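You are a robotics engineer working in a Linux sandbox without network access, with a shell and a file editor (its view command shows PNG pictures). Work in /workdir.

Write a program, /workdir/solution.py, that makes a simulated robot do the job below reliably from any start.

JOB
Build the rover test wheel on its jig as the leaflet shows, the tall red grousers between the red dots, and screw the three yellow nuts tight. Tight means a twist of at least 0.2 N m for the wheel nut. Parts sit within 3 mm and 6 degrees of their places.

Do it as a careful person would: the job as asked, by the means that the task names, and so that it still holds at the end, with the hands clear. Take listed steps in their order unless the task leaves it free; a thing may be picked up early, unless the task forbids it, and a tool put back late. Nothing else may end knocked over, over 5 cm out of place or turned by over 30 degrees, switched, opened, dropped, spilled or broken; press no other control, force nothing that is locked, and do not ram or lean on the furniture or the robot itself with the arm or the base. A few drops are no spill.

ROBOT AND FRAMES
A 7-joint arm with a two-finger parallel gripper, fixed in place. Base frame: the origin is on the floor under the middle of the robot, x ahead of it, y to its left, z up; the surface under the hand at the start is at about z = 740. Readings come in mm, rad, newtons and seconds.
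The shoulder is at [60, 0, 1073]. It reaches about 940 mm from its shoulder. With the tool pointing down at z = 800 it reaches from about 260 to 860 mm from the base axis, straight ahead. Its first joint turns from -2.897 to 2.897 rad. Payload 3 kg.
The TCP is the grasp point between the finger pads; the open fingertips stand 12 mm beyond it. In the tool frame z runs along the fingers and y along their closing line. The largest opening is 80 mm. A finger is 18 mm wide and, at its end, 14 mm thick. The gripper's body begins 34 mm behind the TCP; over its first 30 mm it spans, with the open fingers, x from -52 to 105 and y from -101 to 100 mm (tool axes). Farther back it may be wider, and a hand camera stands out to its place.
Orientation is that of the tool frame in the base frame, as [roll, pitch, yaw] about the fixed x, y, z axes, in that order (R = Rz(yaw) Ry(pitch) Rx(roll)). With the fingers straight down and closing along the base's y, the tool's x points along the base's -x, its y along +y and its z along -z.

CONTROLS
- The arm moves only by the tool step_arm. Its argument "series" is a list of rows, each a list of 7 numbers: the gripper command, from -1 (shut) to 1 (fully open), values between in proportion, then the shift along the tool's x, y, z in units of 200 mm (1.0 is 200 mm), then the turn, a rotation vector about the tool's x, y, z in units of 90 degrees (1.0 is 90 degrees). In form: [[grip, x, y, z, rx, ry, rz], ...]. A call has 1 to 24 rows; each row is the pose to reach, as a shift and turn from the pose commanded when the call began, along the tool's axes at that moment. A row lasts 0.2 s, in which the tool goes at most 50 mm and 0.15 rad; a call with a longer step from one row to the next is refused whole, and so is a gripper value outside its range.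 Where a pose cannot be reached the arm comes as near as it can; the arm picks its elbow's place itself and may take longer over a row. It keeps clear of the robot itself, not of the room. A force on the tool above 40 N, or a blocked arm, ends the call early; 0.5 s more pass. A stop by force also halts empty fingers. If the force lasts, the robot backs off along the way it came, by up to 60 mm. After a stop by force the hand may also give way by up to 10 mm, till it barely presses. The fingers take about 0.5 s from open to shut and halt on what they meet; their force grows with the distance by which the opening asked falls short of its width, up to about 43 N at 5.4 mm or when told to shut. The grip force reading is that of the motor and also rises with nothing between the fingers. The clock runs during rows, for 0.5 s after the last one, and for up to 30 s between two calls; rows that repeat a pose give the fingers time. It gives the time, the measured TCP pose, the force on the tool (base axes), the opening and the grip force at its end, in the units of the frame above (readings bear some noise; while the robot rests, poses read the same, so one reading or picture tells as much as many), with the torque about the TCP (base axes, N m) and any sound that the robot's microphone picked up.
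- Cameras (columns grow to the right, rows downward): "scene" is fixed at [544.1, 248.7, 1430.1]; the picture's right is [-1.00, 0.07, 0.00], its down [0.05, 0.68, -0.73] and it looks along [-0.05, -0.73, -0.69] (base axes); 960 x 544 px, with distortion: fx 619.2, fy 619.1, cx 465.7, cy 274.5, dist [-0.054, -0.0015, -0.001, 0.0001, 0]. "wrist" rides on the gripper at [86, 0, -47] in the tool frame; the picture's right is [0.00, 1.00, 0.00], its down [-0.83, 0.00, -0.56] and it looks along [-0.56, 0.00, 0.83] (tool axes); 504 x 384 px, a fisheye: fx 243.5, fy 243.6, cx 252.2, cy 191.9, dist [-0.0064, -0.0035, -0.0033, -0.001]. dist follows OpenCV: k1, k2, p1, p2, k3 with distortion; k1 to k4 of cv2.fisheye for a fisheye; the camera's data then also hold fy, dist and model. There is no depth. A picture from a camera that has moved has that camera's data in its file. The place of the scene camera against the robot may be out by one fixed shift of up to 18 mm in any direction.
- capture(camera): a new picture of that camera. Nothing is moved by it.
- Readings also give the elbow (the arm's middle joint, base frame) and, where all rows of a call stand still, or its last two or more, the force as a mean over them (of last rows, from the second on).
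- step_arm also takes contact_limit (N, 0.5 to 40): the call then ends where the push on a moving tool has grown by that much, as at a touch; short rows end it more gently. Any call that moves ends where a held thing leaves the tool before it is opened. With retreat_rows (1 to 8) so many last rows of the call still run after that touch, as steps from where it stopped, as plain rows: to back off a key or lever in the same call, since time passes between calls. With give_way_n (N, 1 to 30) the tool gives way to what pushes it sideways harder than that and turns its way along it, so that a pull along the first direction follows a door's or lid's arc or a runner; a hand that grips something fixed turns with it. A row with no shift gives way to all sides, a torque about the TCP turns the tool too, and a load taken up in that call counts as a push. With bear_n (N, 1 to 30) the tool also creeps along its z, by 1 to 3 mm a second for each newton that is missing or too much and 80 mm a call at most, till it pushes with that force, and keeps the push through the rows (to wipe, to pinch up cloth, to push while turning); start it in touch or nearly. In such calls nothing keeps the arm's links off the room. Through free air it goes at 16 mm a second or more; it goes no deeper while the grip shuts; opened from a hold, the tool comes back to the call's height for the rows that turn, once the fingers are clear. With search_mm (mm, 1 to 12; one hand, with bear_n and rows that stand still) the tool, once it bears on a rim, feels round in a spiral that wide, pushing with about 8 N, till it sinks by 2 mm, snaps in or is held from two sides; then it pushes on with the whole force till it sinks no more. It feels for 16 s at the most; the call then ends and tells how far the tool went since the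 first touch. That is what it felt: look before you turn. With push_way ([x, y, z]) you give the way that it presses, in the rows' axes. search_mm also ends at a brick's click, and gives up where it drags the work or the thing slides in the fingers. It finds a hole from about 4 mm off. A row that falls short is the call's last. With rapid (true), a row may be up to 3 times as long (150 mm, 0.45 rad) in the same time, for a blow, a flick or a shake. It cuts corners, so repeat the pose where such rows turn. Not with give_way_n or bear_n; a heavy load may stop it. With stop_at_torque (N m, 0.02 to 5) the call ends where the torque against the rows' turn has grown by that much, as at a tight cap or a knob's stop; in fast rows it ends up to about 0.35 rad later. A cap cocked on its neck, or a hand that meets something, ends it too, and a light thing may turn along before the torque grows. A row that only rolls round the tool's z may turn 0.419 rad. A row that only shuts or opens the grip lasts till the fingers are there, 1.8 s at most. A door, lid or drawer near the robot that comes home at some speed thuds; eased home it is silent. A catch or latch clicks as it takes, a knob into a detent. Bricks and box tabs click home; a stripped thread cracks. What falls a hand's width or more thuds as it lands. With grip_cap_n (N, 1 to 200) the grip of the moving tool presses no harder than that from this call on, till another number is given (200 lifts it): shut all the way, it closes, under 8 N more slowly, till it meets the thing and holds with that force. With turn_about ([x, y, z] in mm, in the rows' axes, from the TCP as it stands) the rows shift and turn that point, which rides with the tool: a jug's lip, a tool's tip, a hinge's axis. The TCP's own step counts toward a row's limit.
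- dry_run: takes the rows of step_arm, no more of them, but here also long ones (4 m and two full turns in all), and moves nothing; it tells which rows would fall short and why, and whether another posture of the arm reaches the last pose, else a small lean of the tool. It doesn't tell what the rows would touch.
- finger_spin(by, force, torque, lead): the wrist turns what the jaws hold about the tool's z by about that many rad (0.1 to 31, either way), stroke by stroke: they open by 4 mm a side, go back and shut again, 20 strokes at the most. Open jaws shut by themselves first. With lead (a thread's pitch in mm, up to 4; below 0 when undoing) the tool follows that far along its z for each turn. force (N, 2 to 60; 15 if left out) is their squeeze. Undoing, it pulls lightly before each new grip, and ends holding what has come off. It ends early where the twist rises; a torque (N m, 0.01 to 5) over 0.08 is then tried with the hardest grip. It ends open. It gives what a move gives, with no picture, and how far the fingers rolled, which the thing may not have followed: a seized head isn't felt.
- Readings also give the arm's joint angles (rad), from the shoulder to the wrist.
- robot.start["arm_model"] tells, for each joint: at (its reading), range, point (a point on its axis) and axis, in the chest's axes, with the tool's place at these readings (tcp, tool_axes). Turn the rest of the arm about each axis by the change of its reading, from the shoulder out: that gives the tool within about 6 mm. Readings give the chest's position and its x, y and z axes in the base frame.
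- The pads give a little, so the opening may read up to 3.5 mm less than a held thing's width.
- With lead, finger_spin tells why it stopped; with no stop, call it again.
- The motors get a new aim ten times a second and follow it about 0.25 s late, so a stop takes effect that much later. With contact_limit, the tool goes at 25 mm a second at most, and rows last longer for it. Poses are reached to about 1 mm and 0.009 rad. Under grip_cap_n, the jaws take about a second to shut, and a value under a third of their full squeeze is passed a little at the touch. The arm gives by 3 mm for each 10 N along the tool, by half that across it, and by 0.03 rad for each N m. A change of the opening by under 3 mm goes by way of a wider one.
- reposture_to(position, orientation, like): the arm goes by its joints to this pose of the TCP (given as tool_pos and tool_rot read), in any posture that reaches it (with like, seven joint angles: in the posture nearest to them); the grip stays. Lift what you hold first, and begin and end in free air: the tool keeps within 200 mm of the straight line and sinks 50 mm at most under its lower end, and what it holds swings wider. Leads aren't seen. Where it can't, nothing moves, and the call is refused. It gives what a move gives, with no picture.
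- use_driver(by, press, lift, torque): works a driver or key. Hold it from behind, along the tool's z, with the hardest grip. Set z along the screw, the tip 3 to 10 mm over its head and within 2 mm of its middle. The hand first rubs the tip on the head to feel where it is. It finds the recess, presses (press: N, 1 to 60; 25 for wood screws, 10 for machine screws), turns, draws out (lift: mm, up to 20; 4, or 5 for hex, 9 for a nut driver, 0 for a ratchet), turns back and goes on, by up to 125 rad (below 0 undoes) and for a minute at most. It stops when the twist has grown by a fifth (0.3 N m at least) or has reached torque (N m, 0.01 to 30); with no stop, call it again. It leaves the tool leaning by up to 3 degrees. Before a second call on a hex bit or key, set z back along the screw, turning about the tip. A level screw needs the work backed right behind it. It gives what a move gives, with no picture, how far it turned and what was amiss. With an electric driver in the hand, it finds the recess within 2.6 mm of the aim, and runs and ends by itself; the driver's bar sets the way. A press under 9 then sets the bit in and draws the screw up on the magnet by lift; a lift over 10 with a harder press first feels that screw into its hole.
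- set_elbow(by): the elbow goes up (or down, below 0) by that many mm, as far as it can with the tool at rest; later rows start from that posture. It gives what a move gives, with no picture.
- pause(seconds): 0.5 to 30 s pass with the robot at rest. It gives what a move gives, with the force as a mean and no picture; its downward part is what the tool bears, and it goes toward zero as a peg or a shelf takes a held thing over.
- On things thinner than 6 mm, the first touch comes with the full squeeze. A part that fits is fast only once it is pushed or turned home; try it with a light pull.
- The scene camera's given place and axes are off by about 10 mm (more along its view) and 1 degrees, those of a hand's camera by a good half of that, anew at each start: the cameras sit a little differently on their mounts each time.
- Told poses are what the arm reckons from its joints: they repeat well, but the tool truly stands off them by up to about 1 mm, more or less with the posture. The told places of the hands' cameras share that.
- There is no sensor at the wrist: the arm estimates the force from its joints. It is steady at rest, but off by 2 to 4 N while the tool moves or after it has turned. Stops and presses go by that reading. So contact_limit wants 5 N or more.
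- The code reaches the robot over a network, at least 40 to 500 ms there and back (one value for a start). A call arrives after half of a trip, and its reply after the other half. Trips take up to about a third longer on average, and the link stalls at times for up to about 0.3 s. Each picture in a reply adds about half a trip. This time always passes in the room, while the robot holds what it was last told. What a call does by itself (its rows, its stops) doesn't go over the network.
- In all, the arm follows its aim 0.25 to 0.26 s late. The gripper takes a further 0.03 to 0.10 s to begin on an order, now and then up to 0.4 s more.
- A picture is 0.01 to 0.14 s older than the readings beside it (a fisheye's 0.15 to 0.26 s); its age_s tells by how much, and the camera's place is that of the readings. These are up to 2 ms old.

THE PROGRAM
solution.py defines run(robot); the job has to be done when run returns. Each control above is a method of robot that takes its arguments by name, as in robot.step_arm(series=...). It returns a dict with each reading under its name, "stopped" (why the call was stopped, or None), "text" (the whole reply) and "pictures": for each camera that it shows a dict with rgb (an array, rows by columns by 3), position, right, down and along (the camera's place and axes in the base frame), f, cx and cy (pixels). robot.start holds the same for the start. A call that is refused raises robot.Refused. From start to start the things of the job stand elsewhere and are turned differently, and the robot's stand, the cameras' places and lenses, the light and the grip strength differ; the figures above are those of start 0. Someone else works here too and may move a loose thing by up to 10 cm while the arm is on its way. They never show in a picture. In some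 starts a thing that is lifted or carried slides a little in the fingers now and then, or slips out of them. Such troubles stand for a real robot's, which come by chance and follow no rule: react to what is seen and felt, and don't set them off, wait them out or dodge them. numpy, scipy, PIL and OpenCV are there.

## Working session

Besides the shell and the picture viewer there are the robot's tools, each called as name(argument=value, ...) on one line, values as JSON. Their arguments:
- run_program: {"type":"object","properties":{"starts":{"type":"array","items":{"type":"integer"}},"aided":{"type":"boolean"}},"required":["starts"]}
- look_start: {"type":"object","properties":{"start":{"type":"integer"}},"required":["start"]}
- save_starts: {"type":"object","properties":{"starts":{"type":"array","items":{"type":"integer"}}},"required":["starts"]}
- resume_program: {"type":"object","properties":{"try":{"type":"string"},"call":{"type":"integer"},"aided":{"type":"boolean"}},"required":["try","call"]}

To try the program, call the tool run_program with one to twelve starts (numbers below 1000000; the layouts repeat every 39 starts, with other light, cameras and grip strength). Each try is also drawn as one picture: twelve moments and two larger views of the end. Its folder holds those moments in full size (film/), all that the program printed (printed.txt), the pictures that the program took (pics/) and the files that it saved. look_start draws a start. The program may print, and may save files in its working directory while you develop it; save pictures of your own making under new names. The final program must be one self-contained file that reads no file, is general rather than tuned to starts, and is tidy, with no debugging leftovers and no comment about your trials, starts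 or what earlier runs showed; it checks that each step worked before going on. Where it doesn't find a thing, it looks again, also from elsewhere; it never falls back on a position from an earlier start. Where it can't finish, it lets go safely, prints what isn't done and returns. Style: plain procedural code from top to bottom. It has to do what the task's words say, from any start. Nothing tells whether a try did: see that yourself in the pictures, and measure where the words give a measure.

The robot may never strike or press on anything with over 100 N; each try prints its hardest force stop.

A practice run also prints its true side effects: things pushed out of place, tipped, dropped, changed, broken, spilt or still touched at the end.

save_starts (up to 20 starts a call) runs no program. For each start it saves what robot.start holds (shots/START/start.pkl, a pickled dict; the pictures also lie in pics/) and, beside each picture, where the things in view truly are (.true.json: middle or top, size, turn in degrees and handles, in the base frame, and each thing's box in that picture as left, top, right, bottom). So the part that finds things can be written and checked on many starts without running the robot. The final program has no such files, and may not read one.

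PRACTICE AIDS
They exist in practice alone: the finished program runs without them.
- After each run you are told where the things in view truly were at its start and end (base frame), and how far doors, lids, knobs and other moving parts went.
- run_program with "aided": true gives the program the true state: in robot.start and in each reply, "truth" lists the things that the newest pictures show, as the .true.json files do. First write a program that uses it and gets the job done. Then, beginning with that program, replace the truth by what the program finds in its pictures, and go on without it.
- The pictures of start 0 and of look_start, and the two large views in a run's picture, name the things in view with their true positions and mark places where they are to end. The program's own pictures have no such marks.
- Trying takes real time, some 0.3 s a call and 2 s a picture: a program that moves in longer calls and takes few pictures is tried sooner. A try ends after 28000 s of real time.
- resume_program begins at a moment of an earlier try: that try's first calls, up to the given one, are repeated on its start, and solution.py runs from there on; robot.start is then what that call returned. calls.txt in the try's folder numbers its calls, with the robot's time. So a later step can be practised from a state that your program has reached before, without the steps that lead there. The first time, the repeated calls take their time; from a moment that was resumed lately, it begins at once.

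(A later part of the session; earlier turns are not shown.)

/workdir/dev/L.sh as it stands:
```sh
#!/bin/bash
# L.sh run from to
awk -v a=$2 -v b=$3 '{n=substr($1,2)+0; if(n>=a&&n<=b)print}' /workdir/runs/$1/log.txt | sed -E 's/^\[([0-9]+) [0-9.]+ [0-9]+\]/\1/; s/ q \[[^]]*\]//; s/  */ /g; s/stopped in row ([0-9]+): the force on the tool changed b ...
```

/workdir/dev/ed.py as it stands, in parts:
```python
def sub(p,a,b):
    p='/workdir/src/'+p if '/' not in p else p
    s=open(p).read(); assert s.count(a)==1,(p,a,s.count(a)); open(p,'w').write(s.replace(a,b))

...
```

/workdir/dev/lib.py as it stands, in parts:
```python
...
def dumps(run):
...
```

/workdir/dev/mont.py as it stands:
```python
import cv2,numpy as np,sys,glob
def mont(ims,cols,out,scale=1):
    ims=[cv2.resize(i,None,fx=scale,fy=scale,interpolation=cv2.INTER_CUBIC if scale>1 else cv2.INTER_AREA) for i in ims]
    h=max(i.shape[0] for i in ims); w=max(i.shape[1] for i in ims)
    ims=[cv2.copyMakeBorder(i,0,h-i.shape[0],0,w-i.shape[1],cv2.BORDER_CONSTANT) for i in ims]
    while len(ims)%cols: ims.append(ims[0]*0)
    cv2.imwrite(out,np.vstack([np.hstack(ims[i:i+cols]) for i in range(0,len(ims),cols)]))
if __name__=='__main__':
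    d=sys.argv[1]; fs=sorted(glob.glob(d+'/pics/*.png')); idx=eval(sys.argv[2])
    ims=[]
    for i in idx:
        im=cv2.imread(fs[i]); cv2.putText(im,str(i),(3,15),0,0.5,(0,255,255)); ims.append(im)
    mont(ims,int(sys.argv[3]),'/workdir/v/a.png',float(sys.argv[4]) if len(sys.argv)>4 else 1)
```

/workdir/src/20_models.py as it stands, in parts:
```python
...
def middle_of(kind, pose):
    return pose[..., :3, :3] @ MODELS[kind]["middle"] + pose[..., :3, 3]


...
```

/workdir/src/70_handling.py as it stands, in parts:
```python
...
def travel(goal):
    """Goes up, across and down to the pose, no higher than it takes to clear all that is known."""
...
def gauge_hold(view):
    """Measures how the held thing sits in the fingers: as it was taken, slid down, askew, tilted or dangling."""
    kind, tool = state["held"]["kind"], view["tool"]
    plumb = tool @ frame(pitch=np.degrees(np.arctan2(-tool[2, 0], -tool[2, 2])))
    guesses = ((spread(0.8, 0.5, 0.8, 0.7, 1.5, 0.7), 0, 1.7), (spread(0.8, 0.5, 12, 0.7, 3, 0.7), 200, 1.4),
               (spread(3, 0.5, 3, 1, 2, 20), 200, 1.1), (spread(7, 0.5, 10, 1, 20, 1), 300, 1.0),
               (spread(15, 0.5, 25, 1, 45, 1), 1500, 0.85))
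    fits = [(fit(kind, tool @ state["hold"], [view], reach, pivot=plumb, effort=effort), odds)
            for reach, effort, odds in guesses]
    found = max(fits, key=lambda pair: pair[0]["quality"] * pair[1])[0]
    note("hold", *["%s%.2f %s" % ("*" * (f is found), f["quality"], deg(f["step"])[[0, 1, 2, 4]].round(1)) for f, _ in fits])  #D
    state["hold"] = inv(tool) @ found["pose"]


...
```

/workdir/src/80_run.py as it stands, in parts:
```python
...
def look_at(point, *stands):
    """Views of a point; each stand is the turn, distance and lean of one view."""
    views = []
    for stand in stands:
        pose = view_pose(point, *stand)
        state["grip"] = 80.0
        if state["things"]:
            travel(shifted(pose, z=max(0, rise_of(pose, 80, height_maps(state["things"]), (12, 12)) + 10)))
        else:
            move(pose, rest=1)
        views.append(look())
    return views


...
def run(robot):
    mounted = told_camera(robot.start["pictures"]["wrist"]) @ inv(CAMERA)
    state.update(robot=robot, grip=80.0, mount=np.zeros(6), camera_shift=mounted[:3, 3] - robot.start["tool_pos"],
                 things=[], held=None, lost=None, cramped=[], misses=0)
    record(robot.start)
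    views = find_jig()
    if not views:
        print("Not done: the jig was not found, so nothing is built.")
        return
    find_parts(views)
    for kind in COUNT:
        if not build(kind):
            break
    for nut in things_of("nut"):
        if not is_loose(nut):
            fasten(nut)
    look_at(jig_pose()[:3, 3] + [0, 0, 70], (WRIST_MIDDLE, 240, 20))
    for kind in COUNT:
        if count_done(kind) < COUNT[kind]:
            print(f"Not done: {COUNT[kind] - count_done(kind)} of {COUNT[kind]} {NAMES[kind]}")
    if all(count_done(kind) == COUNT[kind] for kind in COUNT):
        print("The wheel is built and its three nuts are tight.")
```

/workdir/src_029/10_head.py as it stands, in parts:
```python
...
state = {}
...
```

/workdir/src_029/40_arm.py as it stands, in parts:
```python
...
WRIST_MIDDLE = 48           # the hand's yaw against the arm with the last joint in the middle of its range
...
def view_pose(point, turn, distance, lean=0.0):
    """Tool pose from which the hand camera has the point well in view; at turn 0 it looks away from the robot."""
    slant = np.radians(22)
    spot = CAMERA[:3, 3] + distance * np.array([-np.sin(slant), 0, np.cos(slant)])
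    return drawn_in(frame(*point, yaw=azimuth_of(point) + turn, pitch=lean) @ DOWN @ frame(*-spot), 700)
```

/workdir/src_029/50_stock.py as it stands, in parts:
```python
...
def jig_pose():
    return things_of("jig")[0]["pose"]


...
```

```bash
cd /workdir && dev/L.sh 035_start53 248 282 210 | grep -vE "^[0-9]+ (rim|over|strict) "
```

```text
248 . [338.4 690.9 784.0] F [0.7 -0.7 -0.1] op 16.5 0.0 
248 at grip [-0.25 0.32 0.2 -0.11 -0.08 0.27]
249 . [338.4 690.9 784.2] F [1.0 -0.2 0.1] op 2.6 34.2 
250 . [60.0 742.3 894.4] F [-0.2 -3.2 0.5] op 2.0 34.2 
251 . [15.8 698.8 883.0] F [1.4 -1.1 0.8] op 2.0 34.2 
252 . [15.8 698.8 882.8] F [1.7 -1.5 1.1] op 2.0 34.0 
253 TRUE low grouser [20.0 698.0 853.0] yaw 171.0 tilt 29 in tool [ 4.3 0.2 29.8]
253 hold *0.37 [ 0.3 -0. 0.1 0.3] 0.44 [-0. -0.1 -4.2 -0.4] 0.41 [-1.7 -0.1 -2.3 -0.3] 0.53 [ 4.8 -0.1 4.9 -23.3] 0.64 [ 8.5 0. 8.8 -46.2]
254 . [14.0 699.3 870.1] F [-1.1 -0.2 1.0] op 2.0 34.0 
255 . [12.5 699.9 865.0] F [-0.2 -0.6 -1.1] op 2.0 33.5 TOUCH r4 
256 . [2.2 702.2 803.3] F [-0.9 -0.4 -0.4] op 2.0 34.3 {'the tool went since the first touch': [-9.2 1.9 -59.4]}
256 in [-12.37 3.38 -18.07]
256 BLOCKED
257 . [1.8 702.0 872.0] F [0.1 0.2 -2.5] op 2.0 33.9 
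258 . [14.5 698.7 882.4] F [-0.1 0.6 -1.7] op 2.0 34.4 
259 . [14.4 698.6 882.4] F [-0.4 0.7 -1.7] op 2.0 34.3 
260 TRUE low grouser [18.0 698.0 853.0] yaw 171.0 tilt 29 in tool [ 3.6 0.1 29.4]
260 hold 0.32 [ 0.6 -0. 0.5 0.8] *0.40 [-0.2 -0.1 -4.7 -1.8] 0.39 [-2.3 -0.2 -2.9 -0.4] 0.42 [ 2.6 -0.1 -5.4 -7.2] 0.63 [ 7.9 -0.1 10.4 -45.9]
261 . [13.4 699.4 867.8] F [-3.2 0.7 5.0] op 2.0 33.6 
262 . [12.4 700.5 861.8] F [-2.0 -0.1 -1.2] op 2.0 33.9 TOUCH r4 
263 . [5.8 702.0 851.5] F [-0.9 -1.1 -1.0] op 2.0 33.3 stopped in row 2: it sank and bears again or is held from two sides; the commanded pose is now the measured one {'the tool went since the first touch': [-6
264 . [3.0 702.2 817.0] F [-4.6 1.1 2.4] op 2.0 34.1 
264 in [-12.72 3.02 0.42]
264 BLOCKED
265 . [5.5 701.7 867.1] F [0.4 1.0 -2.3] op 2.0 34.1 
266 . [18.5 699.0 877.0] F [-0.5 1.2 -1.5] op 2.0 34.0 
267 . [18.4 699.0 877.0] F [-0.7 1.3 -1.1] op 2.0 33.6 
268 TRUE low grouser [20.0 699.0 848.0] yaw 171.0 tilt 35 in tool [ 1. -0. 29.]
268 hold 0.26 [-0.6 -0. -0.6 -0.5] 0.30 [-0. -0. -1.7 0. ] 0.30 [-4. -0.1 -0.2 -0.9] 0.47 [ 4.6 -0.1 6.7 -30. ] *0.61 [ 3.8 0. 16. -43.8]
269 . [4.7 701.2 886.1] F [-0.9 -0.4 -1.9] op 2.0 34.3 
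270 . [4.7 701.2 886.2] F [-1.0 -0.1 -2.4] op 2.0 33.6 
271 TRUE low grouser [26.0 697.0 866.0] yaw 171.0 tilt 10 in tool [ 0.9 0.6 29.6]
271 hold *0.55 [ 0.2 0.1 -0.1 0.2] 0.54 [ 0.2 0.2 -2.5 0.3] 0.50 [-0.8 0. -0.8 -0.2] 0.58 [-0.8 0.1 -2.2 -0.3] 0.58 [-0.8 0.2 -2.6 -0.3]
272 . [2.8 702.2 874.4] F [1.0 -0.7 1.3] op 2.0 34.0 
273 . [1.5 701.2 861.9] F [-1.5 1.4 -0.5] op 2.0 34.6 
274 . [1.8 702.5 857.8] F [-1.4 -1.2 -0.4] op 2.0 34.4 TOUCH r5 
275 . [6.5 701.6 826.8] F [0.1 -0.3 1.2] op 2.0 34.1 stopped in row 2: it sank and bears again or is held from two sides; the commanded pose is now the measured one {'the tool went since the first touch': [4.7 
275 in [ 3.93 -0.19 1.31]
276 . [6.2 701.5 826.5] F [-1.5 0.0 0.0] op 16.2 0.1 
277 . [6.3 701.4 875.8] F [-1.4 0.0 -2.5] op 16.2 0.2 
278 . [6.1 701.5 875.8] F [-0.8 0.2 -2.3] op 16.2 0.0 
279 TRUE low grouser [25.0 697.0 805.0] yaw 170.0 tilt 0 in tool [-35.7 0.7 64.2]
279 seated? low home 0.47 [0.05 0.04 0.02] high 0.32 [ 0.03 0.13 15.76 0.12 -0.17 -0.15] -> 0.0 mm
279 ===== ['low [321.11 548.03 767.03] yaw 82.5 tilt 0.1 q 0.00']
279 plan low [321.11 548.03 767.03] yaw 82.5 tilt 0.1 q 0.00 cost -0.0 [ 3. 16. 0. -30. 535.]
280 . [321.7 558.5 859.4] F [-1.3 1.6 0.8] op 16.2 0.1 
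281 . [321.7 558.5 859.4] F [-0.9 1.9 0.5] op 16.2 0.0 
282 confirm low [321.38 547.07 766.97] yaw 82.2 tilt 0.1 q 0.56 [0.56 0.56 0.56] [-0.91 -0.35 -0.07 -0.24] [-0.12 0.01 0.05 -0.1 ]
```

```bash
cd /workdir/dev && cat > t38.py <<'EOF'
from lib import *
import re
rows=[]
for run in sorted(glob.glob('/workdir/runs/02[579]_*')+glob.glob('/workdir/runs/03[5-9]_*')+glob.glob('/workdir/runs/04*')):
    run=run.split('/')[-1]
    try: D=dumps(run)
    except Exception: continue
    for l in open(f'/workdir/runs/{run}/log.txt'):
        m=re.match(r'\[(\d+) \S+ \d+\] hold (.*)',l)
        if not m: continue
        n=int(m[1]); q=[float(x) for x in re.findall(r'(\d\.\d\d) \[',m[2])]; d=D[n]
        if len(q)!=5 or not d['truth']: continue
        k=d['held']['kind']; mid=middle_of(k,d['tool']@d['hold'])
        t=min(d['truth'],key=lambda t:norm(t['centre']-mid)); e=norm(t['centre']-mid)
        if e>45: continue
        pick=[i for i,x in enumerate(re.findall(r'(\*?)\d\.\d\d \[',m[2])) if x][0]
        rows.append((run,n,k,e,q,pick,d['width']))
pickle.dump(rows,open('/tmp/holds.pkl','wb'))
for key in sorted({(r[2],r[6]) for r in rows}):
    R=[r for r in rows if (r[2],r[6])==key and r[3]<2.5]
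    if R: print(key,len(R),'q0',np.percentile([r[4][0] for r in R],[0,5,50]),'ratio max',np.max([np.array(r[4][1:])/r[4][0] for r in R],0),'p95',np.percentile([np.array(r[4][1:])/r[4][0] for r in R],95,axis=0))
for r in rows:
    if r[3]>=2.5 and r[2] in('tall','low','nut'): print(r[0],r[1],r[2],r[6],'%.1f'%r[3],r[4],r[5])
EOF
python3 t38.py
```

```text
('flange', 27.5) 20 q0 [0.58 0.62 0.69] ratio max [1.01 1.03 1.01 1.01] p95 [1.01 1.03 1.01 1.01]
('keeper', 25) 24 q0 [0.43 0.63 0.7 ] ratio max [1.35 1.51 1.42 1.42] p95 [1.02 1.02 1.02 1.03]
('low', 3) 122 q0 [0.62 0.71 0.79] ratio max [1.17 1.17 1.18 1.18] p95 [1.08 1.1  1.09 1.09]
('low', 9.6) 1 q0 [0.63 0.63 0.63] ratio max [0.87 1.05 0.97 0.62] p95 [0.87 1.05 0.97 0.62]
('low', 25.5) 31 q0 [0.33 0.36 0.46] ratio max [1.1  1.3  1.68 1.66] p95 [1.08 1.23 1.29 1.47]
('low', 45) 1 q0 [0.57 0.57 0.57] ratio max [1.02 1.02 0.98 0.93] p95 [1.02 1.02 0.98 0.93]
('nut', 25) 78 q0 [0.37 0.58 0.67] ratio max [1.38 1.32 1.89 1.89] p95 [1.03 1.07 1.08 1.07]
('rim', 16.7) 24 q0 [0.66 0.68 0.73] ratio max [1.   1.   1.01 1.02] p95 [1. 1. 1. 1.]
('tall', 3) 70 q0 [0.45 0.52 0.73] ratio max [1.18 1.2  1.22 1.47] p95 [1.09 1.12 1.11 1.15]
('tall', 37.5) 9 q0 [0.52 0.54 0.63] ratio max [1.   1.02 1.07 1.07] p95 [1.   1.01 1.05 1.05]
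027_start29 71 tall 37.5 2.6 [0.61, 0.6, 0.6, 0.61, 0.61] 0
027_start35 100 tall 3 5.1 [0.66, 0.81, 0.77, 0.75, 0.75] 1
029_start18 219 tall 3 8.2 [0.56, 0.65, 0.66, 0.7, 0.69] 0
029_start18 226 tall 3 7.3 [0.61, 0.71, 0.75, 0.66, 0.65] 0
029_start18 289 tall 37.5 3.0 [0.3, 0.48, 0.63, 0.5, 0.64] 2
029_start18 483 low 3 12.9 [0.35, 0.39, 0.43, 0.76, 0.79] 3
029_start2 135 tall 3 3.3 [0.73, 0.85, 0.84, 0.84, 0.84] 0
029_start2 207 tall 45 9.0 [0.08, 0.32, 0.41, 0.59, 0.57] 3
029_start8 346 low 25.5 5.3 [0.39, 0.52, 0.53, 0.55, 0.53] 1
029_start8 583 nut 25 4.4 [0.13, 0.65, 0.65, 0.66, 0.66] 1
035_start41 173 low 25.5 3.0 [0.4, 0.41, 0.37, 0.44, 0.44] 0
035_start41 209 low 3 2.9 [0.8, 0.81, 0.81, 0.81, 0.81] 0
035_start43 71 tall 37.5 2.6 [0.64, 0.57, 0.54, 0.65, 0.65] 0
035_start50 223 low 3 2.5 [0.87, 0.87, 0.87, 0.87, 0.87] 0
035_start53 70 tall 37.5 3.0 [0.56, 0.5, 0.54, 0.57, 0.53] 0
035_start53 195 low 25.5 4.6 [0.25, 0.37, 0.43, 0.38, 0.37] 1
035_start53 253 low 3 13.8 [0.37, 0.44, 0.41, 0.53, 0.64] 0
035_start53 260 low 3 13.9 [0.32, 0.4, 0.39, 0.42, 0.63] 1
035_start53 268 low 3 18.3 [0.26, 0.3, 0.3, 0.47, 0.61] 4
035_start53 271 low 3 3.2 [0.55, 0.54, 0.5, 0.58, 0.58] 0
```

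```bash
cd /workdir/dev && python3 - <<'EOF'
import pickle,numpy as np,subprocess
rows=pickle.load(open('/tmp/holds.pkl','rb'))
H=np.array([0,0.09,0.17,0.19,0.22])
for r in rows:
    p=int(np.argmax(np.array(r[4])-H))
    if p!=r[5]:
        l=subprocess.run(f"./L.sh {r[0]} {r[1]} {r[1]} 300 | grep -E ' hold|TRUE {r[2]}'",shell=True,capture_output=True,text=True).stdout
        print(r[0],r[2],r[6],'%.1f'%r[3],r[5],'->',p,l.strip())
EOF
```

```text
027_start26 low 3 2.0 0 -> 1 207 TRUE low grouser [96.0 649.0 867.0] yaw 11.0 tilt 0 in tool [ 9.7 0.2 16. ]
207 hold *0.66 [ 0. 0. -0.3 -0.4] 0.77 [ 0.4 0.2 -2.7 0.5] 0.77 [ 0.8 0.3 -2.6 -0.5] 0.78 [ 1.8 0.2 -2.9 -2.5] 0.78 [ 1.9 0.2 -2.9 -2.6]
029_start18 tall 3 7.3 0 -> 1 226 TRUE tall grouser [372.0 548.0 856.0] yaw 166.0 tilt 7 in tool [ 2.2 0.5 24.6]
226 hold *0.61 [-0. -0.1 -0.1 -0.6] 0.71 [ 0.2 -0.1 4.2 -2.8] 0.75 [ 0.6 0.2 2.4 -1. ] 0.66 [ 2.1 -0. 8.9 -12. ] 0.65 [ 2.4 0.1 8.7 -12. ]
029_start2 tall 3 3.3 0 -> 1 135 TRUE tall grouser [410.0 514.0 862.0] yaw 165.0 tilt 3 in tool [ 3.6 -0.3 20.9]
135 hold *0.73 [0.3 0.2 1. 0.2] 0.85 [-0.1 0.2 2.9 -2. ] 0.84 [-0.2 0.3 2.5 -1.1] 0.84 [ 0.5 0.3 3.2 -4. ] 0.84 [ 0.6 0.3 3.2 -4.1]
029_start2 low 25.5 1.2 0 -> 3 449 TRUE low grouser [315.0 396.0 787.0] yaw 60.0 tilt 0 in tool [-8.7 -0.1 16.4]
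449 hold *0.44 [-0.4 0.5 0. -0.2] 0.45 [-0.3 0.5 0.4 -0.2] 0.39 [-3.9 -0.1 -0.1 1.8] 0.74 [-2.1 -0.1 3.5 5.2] 0.73 [-2.1 -0.1 3.9 5.2]
029_start2 nut 25 1.4 1 -> 3 656 hold 0.37 [ 0. 0. -0.7 1.5] *0.51 [ 0.2 0.1 -1.2 3.2] 0.49 [ 1.8 0.2 -2.5 1.9] 0.70 [-2.4 0.2 0.7 5.4] 0.70 [-2.4 0.2 0.7 5.4]
035_start40 low 25.5 1.2 0 -> 4 291 TRUE low grouser [310.0 405.0 788.0] yaw -150.0 tilt 179 in tool [-7.2 -0.6 17.1]
291 hold *0.43 [ 0.2 -0. -0. -0.9] 0.44 [-0.1 0.4 -5.3 -0.3] 0.44 [ 0. 0.4 -3.2 -0.7] 0.57 [-0.2 0.2 1.8 -0. ] 0.66 [ 0.2 0.5 45.1 3. ]
035_start53 low 3 13.8 0 -> 4 253 TRUE low grouser [20.0 698.0 853.0] yaw 171.0 tilt 29 in tool [ 4.3 0.2 29.8]
253 hold *0.37 [ 0.3 -0. 0.1 0.3] 0.44 [-0. -0.1 -4.2 -0.4] 0.41 [-1.7 -0.1 -2.3 -0.3] 0.53 [ 4.8 -0.1 4.9 -23.3] 0.64 [ 8.5 0. 8.8 -46.2]
035_start53 low 3 13.9 1 -> 4 260 TRUE low grouser [18.0 698.0 853.0] yaw 171.0 tilt 29 in tool [ 3.6 0.1 29.4]
260 hold 0.32 [ 0.6 -0. 0.5 0.8] *0.40 [-0.2 -0.1 -4.7 -1.8] 0.39 [-2.3 -0.2 -2.9 -0.4] 0.42 [ 2.6 -0.1 -5.4 -7.2] 0.63 [ 7.9 -0.1 10.4 -45.9]
```

```bash
cd /workdir && python3 - <<'EOF'
exec(open('dev/ed.py').read())
sub('70_handling.py','''    found = max(fits, key=lambda pair: pair[0]["quality"] * pair[1])[0]
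''','''    caution = 0.6 if state["opening"] < 5 else 1.0      # shut fingers hide less, so the picture counts for more
    found = max(fits, key=lambda pair: pair[0]["quality"] * pair[1] ** caution)[0]
''')
sub('80_run.py','''    look_at(jig_pose()[:3, 3] + [0, 0, 70], (WRIST_MIDDLE, 240, 20))
''','''    state["grip"] = 80.0
    travel(view_pose(jig_pose()[:3, 3] + [0, 0, 70], WRIST_MIDDLE, 240, 20))
''')
EOF
python3 dev/build.py
```

```text
1738 lines
```

run_program(starts=[54,55,56,57,58,59,60,61,62,63,64,66], aided=true)

```text
start 54: the program ran to its end; ended at 971 s after 502 calls; force stops 0; side effects: none; picture: runs/036_start54/film.png
truly, at the start (base frame, mm): hub flange middle [512.0, 659.0, 752.0], turned -158.0 degrees; slotted rim middle [372.0, 397.0, 765.0], turned -24.0 degrees; tall grouser middle [693.0, 325.0, 768.0], turned 40.0 degrees; low grouser middle [655.0, 362.0, 768.0], turned 40.0 degrees; low grouser middle [722.0, 282.0, 768.0], turned 40.0 degrees; tall grouser middle [778.0, 329.0, 768.0], turned 40.0 degrees; low grouser middle [707.0, 405.0, 768.0], turned 40.0 degrees; low grouser middle [740.0, 365.0, 768.0], turned 40.0 degrees; tall grouser middle [762.0, 451.0, 768.0], turned 40.0 degrees; low grouser middle [791.0, 408.0, 768.0], turned 40.0 degrees; low grouser middle [825.0, 368.0, 768.0], turned 40.0 degrees; keeper disc middle [427.0, 776.0, 748.0], turned -33.0 degrees; wheel nut middle [599.0, 319.0, 759.0], turned 130.0 degrees; wheel nut middle [650.0, 282.0, 759.0], turned -180.0 degrees; wheel nut middle [670.0, 234.0, 759.0], turned 130.0 degrees; sample tin middle [747.0, 175.0, 757.0], turned -38.0 degrees
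truly, at the end (base frame, mm): slotted rim middle [547.0, 497.0, 803.0], turned -45.0 degrees; tall grouser middle [482.0, 514.0, 805.0], turned 165.0 degrees; low grouser middle [598.0, 461.0, 805.0], turned -35.0 degrees; low grouser middle [512.0, 548.0, 805.0], turned 124.0 degrees; tall grouser middle [564.0, 432.0, 805.0], turned -75.0 degrees; low grouser middle [609.0, 502.0, 805.0], turned 5.0 degrees; low grouser middle [491.0, 471.0, 805.0], turned -155.0 degrees; tall grouser middle [594.0, 544.0, 805.0], turned 45.0 degrees; low grouser middle [553.0, 559.0, 805.0], turned 85.0 degrees; low grouser middle [521.0, 440.0, 805.0], turned -116.0 degrees; keeper disc middle [546.0, 496.0, 836.0], turned 75.0 degrees; wheel nut middle [569.0, 519.0, 845.0], turned -80.0 degrees; wheel nut middle [515.0, 505.0, 845.0], turned 160.0 degrees; wheel nut middle [554.0, 465.0, 845.0], turned 100.0 degrees; wheel leaflet middle [768.0, 697.0, 873.0], turned -45.0 degrees; parts board middle [715.0, 344.0, 748.0], turned -50.0 degrees
The wheel is built and its three nuts are tight.

start 55: the program ran to its end; ended at 1037 s after 484 calls; force stops 0; side effects: none; picture: runs/036_start55/film.png
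truly, at the start (base frame, mm): hub flange middle [506.0, 663.0, 752.0], turned -58.0 degrees; slotted rim middle [198.0, 539.0, 765.0], turned -85.0 degrees; tall grouser middle [505.0, 450.0, 768.0], turned 42.0 degrees; low grouser middle [466.0, 484.0, 768.0], turned 42.0 degrees; low grouser middle [536.0, 408.0, 768.0], turned 42.0 degrees; tall grouser middle [590.0, 457.0, 768.0], turned 42.0 degrees; low grouser middle [515.0, 529.0, 768.0], turned 42.0 degrees; low grouser middle [550.0, 491.0, 768.0], turned 42.0 degrees; tall grouser middle [569.0, 578.0, 768.0], turned 42.0 degrees; low grouser middle [600.0, 536.0, 768.0], turned 42.0 degrees; low grouser middle [635.0, 498.0, 768.0], turned 42.0 degrees; keeper disc middle [257.0, 742.0, 748.0], turned 176.0 degrees; wheel nut middle [412.0, 439.0, 759.0], turned 132.0 degrees; wheel nut middle [449.0, 398.0, 759.0], turned 132.0 degrees; wheel nut middle [474.0, 350.0, 759.0], turned 52.0 degrees; sample tin middle [571.0, 281.0, 757.0], turned -38.0 degrees
truly, at the end (base frame, mm): slotted rim middle [369.0, 603.0, 803.0], turned -165.0 degrees; tall grouser middle [417.0, 651.0, 805.0], turned 45.0 degrees; low grouser middle [334.0, 654.0, 805.0], turned 126.0 degrees; low grouser middle [430.0, 609.0, 805.0], turned 5.0 degrees; tall grouser middle [387.0, 538.0, 805.0], turned -75.0 degrees; low grouser middle [374.0, 664.0, 805.0], turned 85.0 degrees; low grouser middle [314.0, 577.0, 805.0], turned -155.0 degrees; tall grouser middle [304.0, 620.0, 805.0], turned 165.0 degrees; low grouser middle [344.0, 547.0, 805.0], turned -115.0 degrees; low grouser middle [420.0, 568.0, 805.0], turned -35.0 degrees; keeper disc middle [369.0, 602.0, 836.0], turned 75.0 degrees; wheel nut middle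 [392.0, 625.0, 845.0], turned 77.0 degrees; wheel nut middle [338.0, 611.0, 845.0], turned -148.0 degrees; wheel nut middle [377.0, 572.0, 845.0], turned -70.0 degrees; wheel leaflet middle [593.0, 812.0, 873.0], turned -46.0 degrees; parts board middle [526.0, 469.0, 748.0], turned -48.0 degrees
The wheel is built and its three nuts are tight.

start 56: the program ran to its end; ended at 1112 s after 503 calls; force stops 0; side effects: none; picture: runs/036_start56/film.png
truly, at the start (base frame, mm): hub flange middle [744.0, 353.0, 752.0], turned 84.0 degrees; slotted rim middle [467.0, 323.0, 765.0], turned -33.0 degrees; tall grouser middle [613.0, 99.0, 768.0], turned -5.0 degrees; low grouser middle [612.0, 151.0, 768.0], turned -5.0 degrees; low grouser middle [602.0, 47.0, 768.0], turned -5.0 degrees; tall grouser middle [675.0, 41.0, 768.0], turned -5.0 degrees; low grouser middle [679.0, 145.0, 768.0], turned -5.0 degrees; low grouser middle [674.0, 93.0, 768.0], turned -5.0 degrees; tall grouser middle [751.0, 138.0, 768.0], turned -5.0 degrees; low grouser middle [741.0, 87.0, 768.0], turned -5.0 degrees; low grouser middle [736.0, 35.0, 768.0], turned -5.0 degrees; keeper disc middle [595.0, 510.0, 748.0], turned 179.0 degrees; wheel nut middle [560.0, 174.0, 759.0], turned 25.0 degrees; wheel nut middle [556.0, 100.0, 759.0], turned -17.0 degrees; wheel nut middle [532.0, 51.0, 759.0], turned 85.0 degrees; parts board middle [641.0, 96.0, 748.0], turned -95.0 degrees
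truly, at the end (base frame, mm): slotted rim middle [637.0, 315.0, 803.0], turned 31.0 degrees; tall grouser middle [704.0, 316.0, 805.0], turned 1.0 degrees; low grouser middle [647.0, 376.0, 805.0], turned 81.0 degrees; low grouser middle [684.0, 276.0, 805.0], turned -40.0 degrees; tall grouser middle [604.0, 257.0, 805.0], turned -119.0 degrees; low grouser middle [684.0, 356.0, 805.0], turned 41.0 degrees; low grouser middle [579.0, 336.0, 805.0], turned 160.0 degrees; tall grouser middle [603.0, 374.0, 805.0], turned 121.0 degrees; low grouser middle [580.0, 294.0, 805.0], turned -160.0 degrees; low grouser middle [649.0, 255.0, 805.0], turned -80.0 degrees; keeper disc middle [636.0, 316.0, 836.0], turned -90.0 degrees; wheel nut middle [669.0, 315.0, 845.0], turned -116.0 degrees; wheel nut middle [621.0, 343.0, 845.0], turned -153.0 degrees; wheel nut middle [621.0, 288.0, 845.0], turned -6.0 degrees; wheel leaflet middle [933.0, 318.0, 873.0], turned -88.0 degrees; parts board middle [641.0, 96.0, 748.0], turned -95.0 degrees
The wheel is built and its three nuts are tight.

start 57: the program ran to its end; ended at 1209 s after 489 calls; force stops 0; side effects: none; picture: runs/036_start57/film.png
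truly, at the start (base frame, mm): hub flange middle [331.0, 406.0, 752.0], turned 37.0 degrees; slotted rim middle [122.0, 467.0, 765.0], turned -155.0 degrees; tall grouser middle [553.0, 358.0, 768.0], turned 63.0 degrees; low grouser middle [504.0, 377.0, 768.0], turned 63.0 degrees; low grouser middle [596.0, 329.0, 768.0], turned 63.0 degrees; tall grouser middle [630.0, 393.0, 768.0], turned 63.0 degrees; low grouser middle [535.0, 436.0, 768.0], turned 63.0 degrees; low grouser middle [581.0, 412.0, 768.0], turned 63.0 degrees; tall grouser middle [568.0, 501.0, 768.0], turned 63.0 degrees; low grouser middle [612.0, 472.0, 768.0], turned 63.0 degrees; low grouser middle [658.0, 448.0, 768.0], turned 63.0 degrees; keeper disc middle [393.0, 818.0, 748.0], turned 145.0 degrees; wheel nut middle [464.0, 328.0, 759.0], turned -84.0 degrees; wheel nut middle [509.0, 298.0, 759.0], turned -95.0 degrees; wheel nut middle [580.0, 250.0, 759.0], turned 11.0 degrees; parts board middle [566.0, 383.0, 748.0], turned -27.0 degrees
truly, at the end (base frame, mm): slotted rim middle [440.0, 532.0, 803.0], turned -164.0 degrees; tall grouser middle [375.0, 548.0, 805.0], turned 166.0 degrees; low grouser middle [385.0, 505.0, 805.0], turned -154.0 degrees; low grouser middle [415.0, 475.0, 805.0], turned -111.0 degrees; tall grouser middle [487.0, 580.0, 805.0], turned 46.0 degrees; low grouser middle [491.0, 497.0, 805.0], turned -35.0 degrees; low grouser middle [444.0, 593.0, 805.0], turned 86.0 degrees; tall grouser middle [459.0, 467.0, 805.0], turned -74.0 degrees; low grouser middle [404.0, 582.0, 805.0], turned 126.0 degrees; low grouser middle [501.0, 538.0, 805.0], turned 6.0 degrees; keeper disc middle [441.0, 532.0, 836.0], turned 75.0 degrees; wheel nut middle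 [448.0, 501.0, 845.0], turned 81.0 degrees; wheel nut middle [462.0, 554.0, 845.0], turned 25.0 degrees; wheel nut middle [409.0, 540.0, 845.0], turned 62.0 degrees; wheel leaflet middle [678.0, 680.0, 873.0], turned -49.0 degrees; parts board middle [565.0, 384.0, 748.0], turned -27.0 degrees
The wheel is built and its three nuts are tight.

start 58: the program ran to its end; ended at 1201 s after 527 calls; force stops 0; side effects: none; picture: runs/036_start58/film.png
truly, at the start (base frame, mm): hub flange middle [773.0, 129.0, 752.0], turned 76.0 degrees; slotted rim middle [483.0, 87.0, 765.0], turned 156.0 degrees; tall grouser middle [633.0, -122.0, 768.0], turned -6.0 degrees; low grouser middle [632.0, -70.0, 768.0], turned -6.0 degrees; low grouser middle [622.0, -173.0, 768.0], turned -6.0 degrees; tall grouser middle [694.0, -180.0, 768.0], turned -6.0 degrees; low grouser middle [699.0, -76.0, 768.0], turned -6.0 degrees; low grouser middle [694.0, -128.0, 768.0], turned -6.0 degrees; tall grouser middle [771.0, -84.0, 768.0], turned -6.0 degrees; low grouser middle [760.0, -135.0, 768.0], turned -6.0 degrees; low grouser middle [755.0, -187.0, 768.0], turned -6.0 degrees; keeper disc middle [696.0, 264.0, 748.0], turned 9.0 degrees; wheel nut middle [545.0, -67.0, 759.0], turned 5.0 degrees; wheel nut middle [548.0, -123.0, 759.0], turned 11.0 degrees; wheel nut middle [551.0, -169.0, 759.0], turned 84.0 degrees; sample tin middle [552.0, -305.0, 757.0], turned -83.0 degrees
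truly, at the end (base frame, mm): slotted rim middle [637.0, 66.0, 803.0], turned 151.0 degrees; tall grouser middle [704.0, 66.0, 805.0], turned 1.0 degrees; low grouser middle [579.0, 44.0, 805.0], turned -159.0 degrees; low grouser middle [649.0, 5.0, 805.0], turned -80.0 degrees; tall grouser middle [604.0, 7.0, 805.0], turned -119.0 degrees; low grouser middle [579.0, 86.0, 805.0], turned 161.0 degrees; low grouser middle [647.0, 127.0, 805.0], turned 81.0 degrees; tall grouser middle [603.0, 124.0, 805.0], turned 121.0 degrees; low grouser middle [684.0, 106.0, 805.0], turned 41.0 degrees; low grouser middle [685.0, 27.0, 805.0], turned -39.0 degrees; keeper disc middle [637.0, 65.0, 836.0], turned 30.0 degrees; wheel nut middle [669.0, 65.0, 845.0], turned -53.0 degrees; wheel nut middle [621.0, 93.0, 845.0], turned 127.0 degrees; wheel nut middle [621.0, 38.0, 845.0], turned -20.0 degrees; wheel leaflet middle [945.0, 98.0, 873.0], turned -88.0 degrees; parts board middle [661.0, -125.0, 748.0], turned -96.0 degrees
The wheel is built and its three nuts are tight.

start 59: the program ran to its end; ended at 1000 s after 474 calls; force stops 0; side effects: none; picture: runs/036_start59/film.png
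truly, at the start (base frame, mm): hub flange middle [769.0, 234.0, 752.0], turned 4.0 degrees; slotted rim middle [450.0, 353.0, 765.0], turned 96.0 degrees; tall grouser middle [543.0, 87.0, 768.0], turned 1.0 degrees; low grouser middle [536.0, 139.0, 768.0], turned 1.0 degrees; low grouser middle [538.0, 35.0, 768.0], turned 1.0 degrees; tall grouser middle [611.0, 36.0, 768.0], turned 1.0 degrees; low grouser middle [603.0, 140.0, 768.0], turned 1.0 degrees; low grouser middle [604.0, 88.0, 768.0], turned 1.0 degrees; tall grouser middle [676.0, 142.0, 768.0], turned 1.0 degrees; low grouser middle [671.0, 89.0, 768.0], turned 1.0 degrees; low grouser middle [672.0, 37.0, 768.0], turned 1.0 degrees; keeper disc middle [722.0, 517.0, 748.0], turned -112.0 degrees; wheel nut middle [465.0, 141.0, 759.0], turned 91.0 degrees; wheel nut middle [466.0, 86.0, 759.0], turned 91.0 degrees; wheel nut middle [483.0, 16.0, 759.0], turned 56.0 degrees; sample tin middle [552.0, -55.0, 757.0], turned -83.0 degrees
truly, at the end (base frame, mm): slotted rim middle [637.0, 315.0, 803.0], turned 30.0 degrees; tall grouser middle [705.0, 315.0, 805.0], turned 0.0 degrees; low grouser middle [685.0, 354.0, 805.0], turned 40.0 degrees; low grouser middle [648.0, 254.0, 805.0], turned -81.0 degrees; tall grouser middle [604.0, 257.0, 805.0], turned -120.0 degrees; low grouser middle [649.0, 376.0, 805.0], turned 80.0 degrees; low grouser middle [580.0, 294.0, 805.0], turned -161.0 degrees; tall grouser middle [604.0, 374.0, 805.0], turned 120.0 degrees; low grouser middle [580.0, 337.0, 805.0], turned 159.0 degrees; low grouser middle [685.0, 275.0, 805.0], turned -41.0 degrees; keeper disc middle [637.0, 316.0, 836.0], turned 150.0 degrees; wheel nut middle [669.0, 315.0, 845.0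], turned 64.0 degrees; wheel nut middle [621.0, 343.0, 845.0], turned -10.0 degrees; wheel nut middle [621.0, 288.0, 845.0], turned -108.0 degrees; wheel leaflet middle [946.0, 280.0, 873.0], turned -92.0 degrees; parts board middle [571.0, 88.0, 748.0], turned -89.0 degrees
The wheel is built and its three nuts are tight.

start 60: the program ran to its end; ended at 969 s after 475 calls; force stops 0; side effects: none; picture: runs/036_start60/film.png
truly, at the start (base frame, mm): hub flange middle [493.0, -613.0, 752.0], turned -115.0 degrees; slotted rim middle [266.0, -323.0, 765.0], turned 94.0 degrees; tall grouser middle [279.0, -640.0, 768.0], turned -38.0 degrees; low grouser middle [307.0, -595.0, 768.0], turned -38.0 degrees; low grouser middle [243.0, -677.0, 768.0], turned -38.0 degrees; tall grouser middle [301.0, -722.0, 768.0], turned -38.0 degrees; low grouser middle [360.0, -636.0, 768.0], turned -38.0 degrees; low grouser middle [328.0, -677.0, 768.0], turned -38.0 degrees; tall grouser middle [417.0, -680.0, 768.0], turned -38.0 degrees; low grouser middle [381.0, -718.0, 768.0], turned -38.0 degrees; low grouser middle [349.0, -759.0, 768.0], turned -38.0 degrees; keeper disc middle [530.0, -388.0, 748.0], turned -82.0 degrees; wheel nut middle [263.0, -555.0, 759.0], turned -67.0 degrees; wheel nut middle [219.0, -593.0, 759.0], turned 52.0 degrees; wheel nut middle [193.0, -627.0, 759.0], turned -112.0 degrees
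truly, at the end (base frame, mm): slotted rim middle [390.0, -510.0, 803.0], turned 105.0 degrees; tall grouser middle [439.0, -557.0, 805.0], turned -45.0 degrees; low grouser middle [396.0, -572.0, 805.0], turned -84.0 degrees; low grouser middle [440.0, -474.0, 805.0], turned 36.0 degrees; tall grouser middle [326.0, -528.0, 805.0], turned -165.0 degrees; low grouser middle [356.0, -561.0, 805.0], turned -125.0 degrees; low grouser middle [364.0, -454.0, 805.0], turned 115.0 degrees; tall grouser middle [407.0, -445.0, 805.0], turned 75.0 degrees; low grouser middle [452.0, -515.0, 805.0], turned -4.0 degrees; low grouser middle [334.0, -484.0, 805.0], turned 156.0 degrees; keeper disc middle [390.0, -510.0, 836.0], turned 105.0 degrees; wheel nut middle [413.0, -533.0, 845.0], turned 110.0 degrees; wheel nut middle [399.0, -480.0, 845.0], turned -69.0 degrees; wheel nut middle [359.0, -519.0, 845.0], turned -160.0 degrees; wheel leaflet middle [604.0, -724.0, 873.0], turned -135.0 degrees; parts board middle [302.0, -657.0, 748.0], turned -128.0 degrees
The wheel is built and its three nuts are tight.

start 61: the program ran to its end; ended at 983 s after 482 calls; force stops 0; side effects: none; picture: runs/036_start61/film.png
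truly, at the start (base frame, mm): hub flange middle [519.0, 640.0, 752.0], turned -141.0 degrees; slotted rim middle [285.0, 491.0, 765.0], turned 33.0 degrees; tall grouser middle [557.0, 303.0, 768.0], turned 36.0 degrees; low grouser middle [522.0, 342.0, 768.0], turned 36.0 degrees; low grouser middle [583.0, 258.0, 768.0], turned 36.0 degrees; tall grouser middle [641.0, 300.0, 768.0], turned 36.0 degrees; low grouser middle [576.0, 381.0, 768.0], turned 36.0 degrees; low grouser middle [606.0, 339.0, 768.0], turned 36.0 degrees; tall grouser middle [634.0, 424.0, 768.0], turned 36.0 degrees; low grouser middle [661.0, 379.0, 768.0], turned 36.0 degrees; low grouser middle [691.0, 337.0, 768.0], turned 36.0 degrees; keeper disc middle [362.0, 703.0, 748.0], turned 10.0 degrees; wheel nut middle [463.0, 303.0, 759.0], turned 126.0 degrees; wheel nut middle [495.0, 258.0, 759.0], turned 126.0 degrees; wheel nut middle [537.0, 215.0, 759.0], turned -130.0 degrees; parts board middle [580.0, 320.0, 748.0], turned -54.0 degrees
truly, at the end (base frame, mm): slotted rim middle [476.0, 497.0, 803.0], turned 75.0 degrees; tall grouser middle [524.0, 544.0, 805.0], turned 45.0 degrees; low grouser middle [526.0, 461.0, 805.0], turned -37.0 degrees; low grouser middle [449.0, 441.0, 805.0], turned -115.0 degrees; tall grouser middle [493.0, 432.0, 805.0], turned -75.0 degrees; low grouser middle [537.0, 502.0, 805.0], turned 5.0 degrees; low grouser middle [441.0, 548.0, 805.0], turned 125.0 degrees; tall grouser middle [411.0, 515.0, 805.0], turned 165.0 degrees; low grouser middle [482.0, 558.0, 805.0], turned 85.0 degrees; low grouser middle [420.0, 472.0, 805.0], turned -155.0 degrees; keeper disc middle [474.0, 497.0, 836.0], turned -45.0 degrees; wheel nut middle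 [498.0, 519.0, 845.0], turned 50.0 degrees; wheel nut middle [444.0, 505.0, 845.0], turned 131.0 degrees; wheel nut middle [483.0, 465.0, 845.0], turned 34.0 degrees; wheel leaflet middle [689.0, 710.0, 873.0], turned -45.0 degrees; parts board middle [580.0, 320.0, 748.0], turned -54.0 degrees
The wheel is built and its three nuts are tight.

start 62: the program ran to its end; ended at 943 s after 473 calls; force stops 0; side effects: none; picture: runs/036_start62/film.png
truly, at the start (base frame, mm): hub flange middle [187.0, 754.0, 752.0], turned -55.0 degrees; slotted rim middle [101.0, 446.0, 765.0], turned 87.0 degrees; tall grouser middle [368.0, 555.0, 768.0], turned 97.0 degrees; low grouser middle [317.0, 543.0, 768.0], turned 97.0 degrees; low grouser middle [420.0, 555.0, 768.0], turned 97.0 degrees; tall grouser middle [412.0, 627.0, 768.0], turned 97.0 degrees; low grouser middle [309.0, 610.0, 768.0], turned 97.0 degrees; low grouser middle [361.0, 616.0, 768.0], turned 97.0 degrees; tall grouser middle [301.0, 682.0, 768.0], turned 97.0 degrees; low grouser middle [353.0, 682.0, 768.0], turned 97.0 degrees; low grouser middle [405.0, 688.0, 768.0], turned 97.0 degrees; keeper disc middle [-11.0, 644.0, 748.0], turned 123.0 degrees; wheel nut middle [336.0, 476.0, 759.0], turned -98.0 degrees; wheel nut middle [377.0, 479.0, 759.0], turned -173.0 degrees; wheel nut middle [431.0, 485.0, 759.0], turned -173.0 degrees; parts board middle [365.0, 583.0, 748.0], turned 7.0 degrees
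truly, at the end (base frame, mm): slotted rim middle [185.0, 637.0, 803.0], turned 0.0 degrees; tall grouser middle [184.0, 705.0, 805.0], turned 90.0 degrees; low grouser middle [246.0, 649.0, 805.0], turned 10.0 degrees; low grouser middle [145.0, 685.0, 805.0], turned 130.0 degrees; tall grouser middle [243.0, 604.0, 805.0], turned -30.0 degrees; low grouser middle [206.0, 580.0, 805.0], turned -69.0 degrees; low grouser middle [164.0, 579.0, 805.0], turned -110.0 degrees; tall grouser middle [127.0, 603.0, 805.0], turned -150.0 degrees; low grouser middle [224.0, 685.0, 805.0], turned 50.0 degrees; low grouser middle [124.0, 648.0, 805.0], turned 169.0 degrees; keeper disc middle [185.0, 637.0, 836.0], turned 0.0 degrees; wheel nut middle [158.0, 621.0, 845.0], turned -175.0 degrees; wheel nut middle [185.0, 669.0, 845.0], turned -73.0 degrees; wheel nut middle [213.0, 621.0, 845.0], turned -58.0 degrees; wheel leaflet middle [191.0, 929.0, 873.0], turned 0.0 degrees; parts board middle [364.0, 583.0, 748.0], turned 7.0 degrees
The wheel is built and its three nuts are tight.

start 63: the program ran to its end; ended at 1027 s after 468 calls; force stops 0; side effects: none; picture: runs/036_start63/film.png
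truly, at the start (base frame, mm): hub flange middle [873.0, 97.0, 752.0], turned -59.0 degrees; slotted rim middle [513.0, 144.0, 765.0], turned 142.0 degrees; tall grouser middle [642.0, -97.0, 768.0], turned 1.0 degrees; low grouser middle [636.0, -45.0, 768.0], turned 1.0 degrees; low grouser middle [638.0, -149.0, 768.0], turned 1.0 degrees; tall grouser middle [710.0, -148.0, 768.0], turned 1.0 degrees; low grouser middle [703.0, -44.0, 768.0], turned 1.0 degrees; low grouser middle [704.0, -96.0, 768.0], turned 1.0 degrees; tall grouser middle [776.0, -43.0, 768.0], turned 1.0 degrees; low grouser middle [771.0, -96.0, 768.0], turned 1.0 degrees; low grouser middle [771.0, -148.0, 768.0], turned 1.0 degrees; keeper disc middle [804.0, 330.0, 748.0], turned 3.0 degrees; wheel nut middle [553.0, -27.0, 759.0], turned 163.0 degrees; wheel nut middle [549.0, -106.0, 759.0], turned 156.0 degrees; wheel nut middle [567.0, -153.0, 759.0], turned 91.0 degrees; parts board middle [671.0, -97.0, 748.0], turned -89.0 degrees
truly, at the end (base frame, mm): slotted rim middle [737.0, 65.0, 803.0], turned 149.0 degrees; tall grouser middle [704.0, 124.0, 805.0], turned 119.0 degrees; low grouser middle [747.0, 3.0, 805.0], turned -81.0 degrees; low grouser middle [749.0, 125.0, 805.0], turned 79.0 degrees; tall grouser middle [804.0, 64.0, 805.0], turned -1.0 degrees; low grouser middle [784.0, 25.0, 805.0], turned -39.0 degrees; low grouser middle [679.0, 45.0, 805.0], turned -163.0 degrees; tall grouser middle [702.0, 7.0, 805.0], turned -121.0 degrees; low grouser middle [785.0, 104.0, 805.0], turned 38.0 degrees; low grouser middle [679.0, 87.0, 805.0], turned 159.0 degrees; keeper disc middle [738.0, 64.0, 836.0], turned 30.0 degrees; wheel nut middle [769.0, 65.0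, 845.0], turned -114.0 degrees; wheel nut middle [721.0, 93.0, 845.0], turned 99.0 degrees; wheel nut middle [721.0, 37.0, 845.0], turned 17.0 degrees; parts board middle [671.0, -97.0, 748.0], turned -89.0 degrees; wheel leaflet middle [1047.0, -4.0, 873.0], turned -90.0 degrees
The wheel is built and its three nuts are tight.

start 64: the program ran to its end; ended at 960 s after 500 calls; force stops 0; side effects: none; picture: runs/036_start64/film.png
truly, at the start (base frame, mm): hub flange middle [515.0, 643.0, 752.0], turned -88.0 degrees; slotted rim middle [209.0, 603.0, 765.0], turned 88.0 degrees; tall grouser middle [527.0, 313.0, 768.0], turned 44.0 degrees; low grouser middle [487.0, 346.0, 768.0], turned 44.0 degrees; low grouser middle [559.0, 272.0, 768.0], turned 44.0 degrees; tall grouser middle [611.0, 322.0, 768.0], turned 44.0 degrees; low grouser middle [535.0, 393.0, 768.0], turned 44.0 degrees; low grouser middle [571.0, 356.0, 768.0], turned 44.0 degrees; tall grouser middle [587.0, 444.0, 768.0], turned 44.0 degrees; low grouser middle [619.0, 402.0, 768.0], turned 44.0 degrees; low grouser middle [656.0, 365.0, 768.0], turned 44.0 degrees; keeper disc middle [310.0, 754.0, 748.0], turned 119.0 degrees; wheel nut middle [423.0, 315.0, 759.0], turned 151.0 degrees; wheel nut middle [462.0, 248.0, 759.0], turned 117.0 degrees; wheel nut middle [511.0, 220.0, 759.0], turned 134.0 degrees; sample tin middle [704.0, 148.0, 757.0], turned -57.0 degrees
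truly, at the end (base frame, mm): slotted rim middle [441.0, 532.0, 803.0], turned 75.0 degrees; tall grouser middle [489.0, 579.0, 805.0], turned 45.0 degrees; low grouser middle [385.0, 506.0, 805.0], turned -155.0 degrees; low grouser middle [503.0, 537.0, 805.0], turned 4.0 degrees; tall grouser middle [458.0, 467.0, 805.0], turned -75.0 degrees; low grouser middle [414.0, 476.0, 805.0], turned -117.0 degrees; low grouser middle [491.0, 496.0, 805.0], turned -36.0 degrees; tall grouser middle [376.0, 550.0, 805.0], turned 165.0 degrees; low grouser middle [406.0, 583.0, 805.0], turned 125.0 degrees; low grouser middle [447.0, 593.0, 805.0], turned 84.0 degrees; keeper disc middle [441.0, 531.0, 836.0], turned 75.0 degrees; wheel nut middle [462.0, 554.0, 845.0], turned 31.0 degrees; wheel nut middle [409.0, 540.0, 845.0], turned 11.0 degrees; wheel nut middle [448.0, 501.0, 845.0], turned 65.0 degrees; wheel leaflet middle [670.0, 737.0, 873.0], turned -46.0 degrees; parts board middle [548.0, 333.0, 748.0], turned -46.0 degrees
The wheel is built and its three nuts are tight.

start 66: the program ran to its end; ended at 1388 s after 681 calls; force stops 0; side effects: none; picture: runs/036_start66/film.png
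truly, at the start (base frame, mm): hub flange middle [355.0, 417.0, 752.0], turned -45.0 degrees; slotted rim middle [137.0, 548.0, 765.0], turned -138.0 degrees; tall grouser middle [563.0, 374.0, 768.0], turned 44.0 degrees; low grouser middle [523.0, 408.0, 768.0], turned 44.0 degrees; low grouser middle [595.0, 333.0, 768.0], turned 44.0 degrees; tall grouser middle [647.0, 383.0, 768.0], turned 44.0 degrees; low grouser middle [571.0, 454.0, 768.0], turned 44.0 degrees; low grouser middle [607.0, 417.0, 768.0], turned 44.0 degrees; tall grouser middle [624.0, 505.0, 768.0], turned 44.0 degrees; low grouser middle [656.0, 463.0, 768.0], turned 44.0 degrees; low grouser middle [692.0, 426.0, 768.0], turned 44.0 degrees; keeper disc middle [381.0, 709.0, 748.0], turned 132.0 degrees; wheel nut middle [470.0, 361.0, 759.0], turned 134.0 degrees; wheel nut middle [502.0, 310.0, 759.0], turned 79.0 degrees; wheel nut middle [546.0, 282.0, 759.0], turned 134.0 degrees; parts board middle [584.0, 394.0, 748.0], turned -46.0 degrees
truly, at the end (base frame, mm): slotted rim middle [441.0, 532.0, 803.0], turned -165.0 degrees; tall grouser middle [376.0, 550.0, 805.0], turned 165.0 degrees; low grouser middle [491.0, 496.0, 805.0], turned -35.0 degrees; low grouser middle [406.0, 583.0, 805.0], turned 125.0 degrees; tall grouser middle [458.0, 467.0, 805.0], turned -75.0 degrees; low grouser middle [415.0, 476.0, 805.0], turned -116.0 degrees; low grouser middle [502.0, 537.0, 805.0], turned 5.0 degrees; tall grouser middle [489.0, 579.0, 805.0], turned 45.0 degrees; low grouser middle [447.0, 593.0, 805.0], turned 85.0 degrees; low grouser middle [385.0, 506.0, 805.0], turned -156.0 degrees; keeper disc middle [440.0, 531.0, 836.0], turned 75.0 degrees; wheel nut middle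 [462.0, 554.0, 845.0], turned 54.0 degrees; wheel nut middle [409.0, 540.0, 845.0], turned -2.0 degrees; wheel nut middle [448.0, 501.0, 845.0], turned -27.0 degrees; wheel leaflet middle [610.0, 796.0, 873.0], turned -44.0 degrees; parts board middle [584.0, 394.0, 748.0], turned -46.0 degrees
The wheel is built and its three nuts are tight.
```

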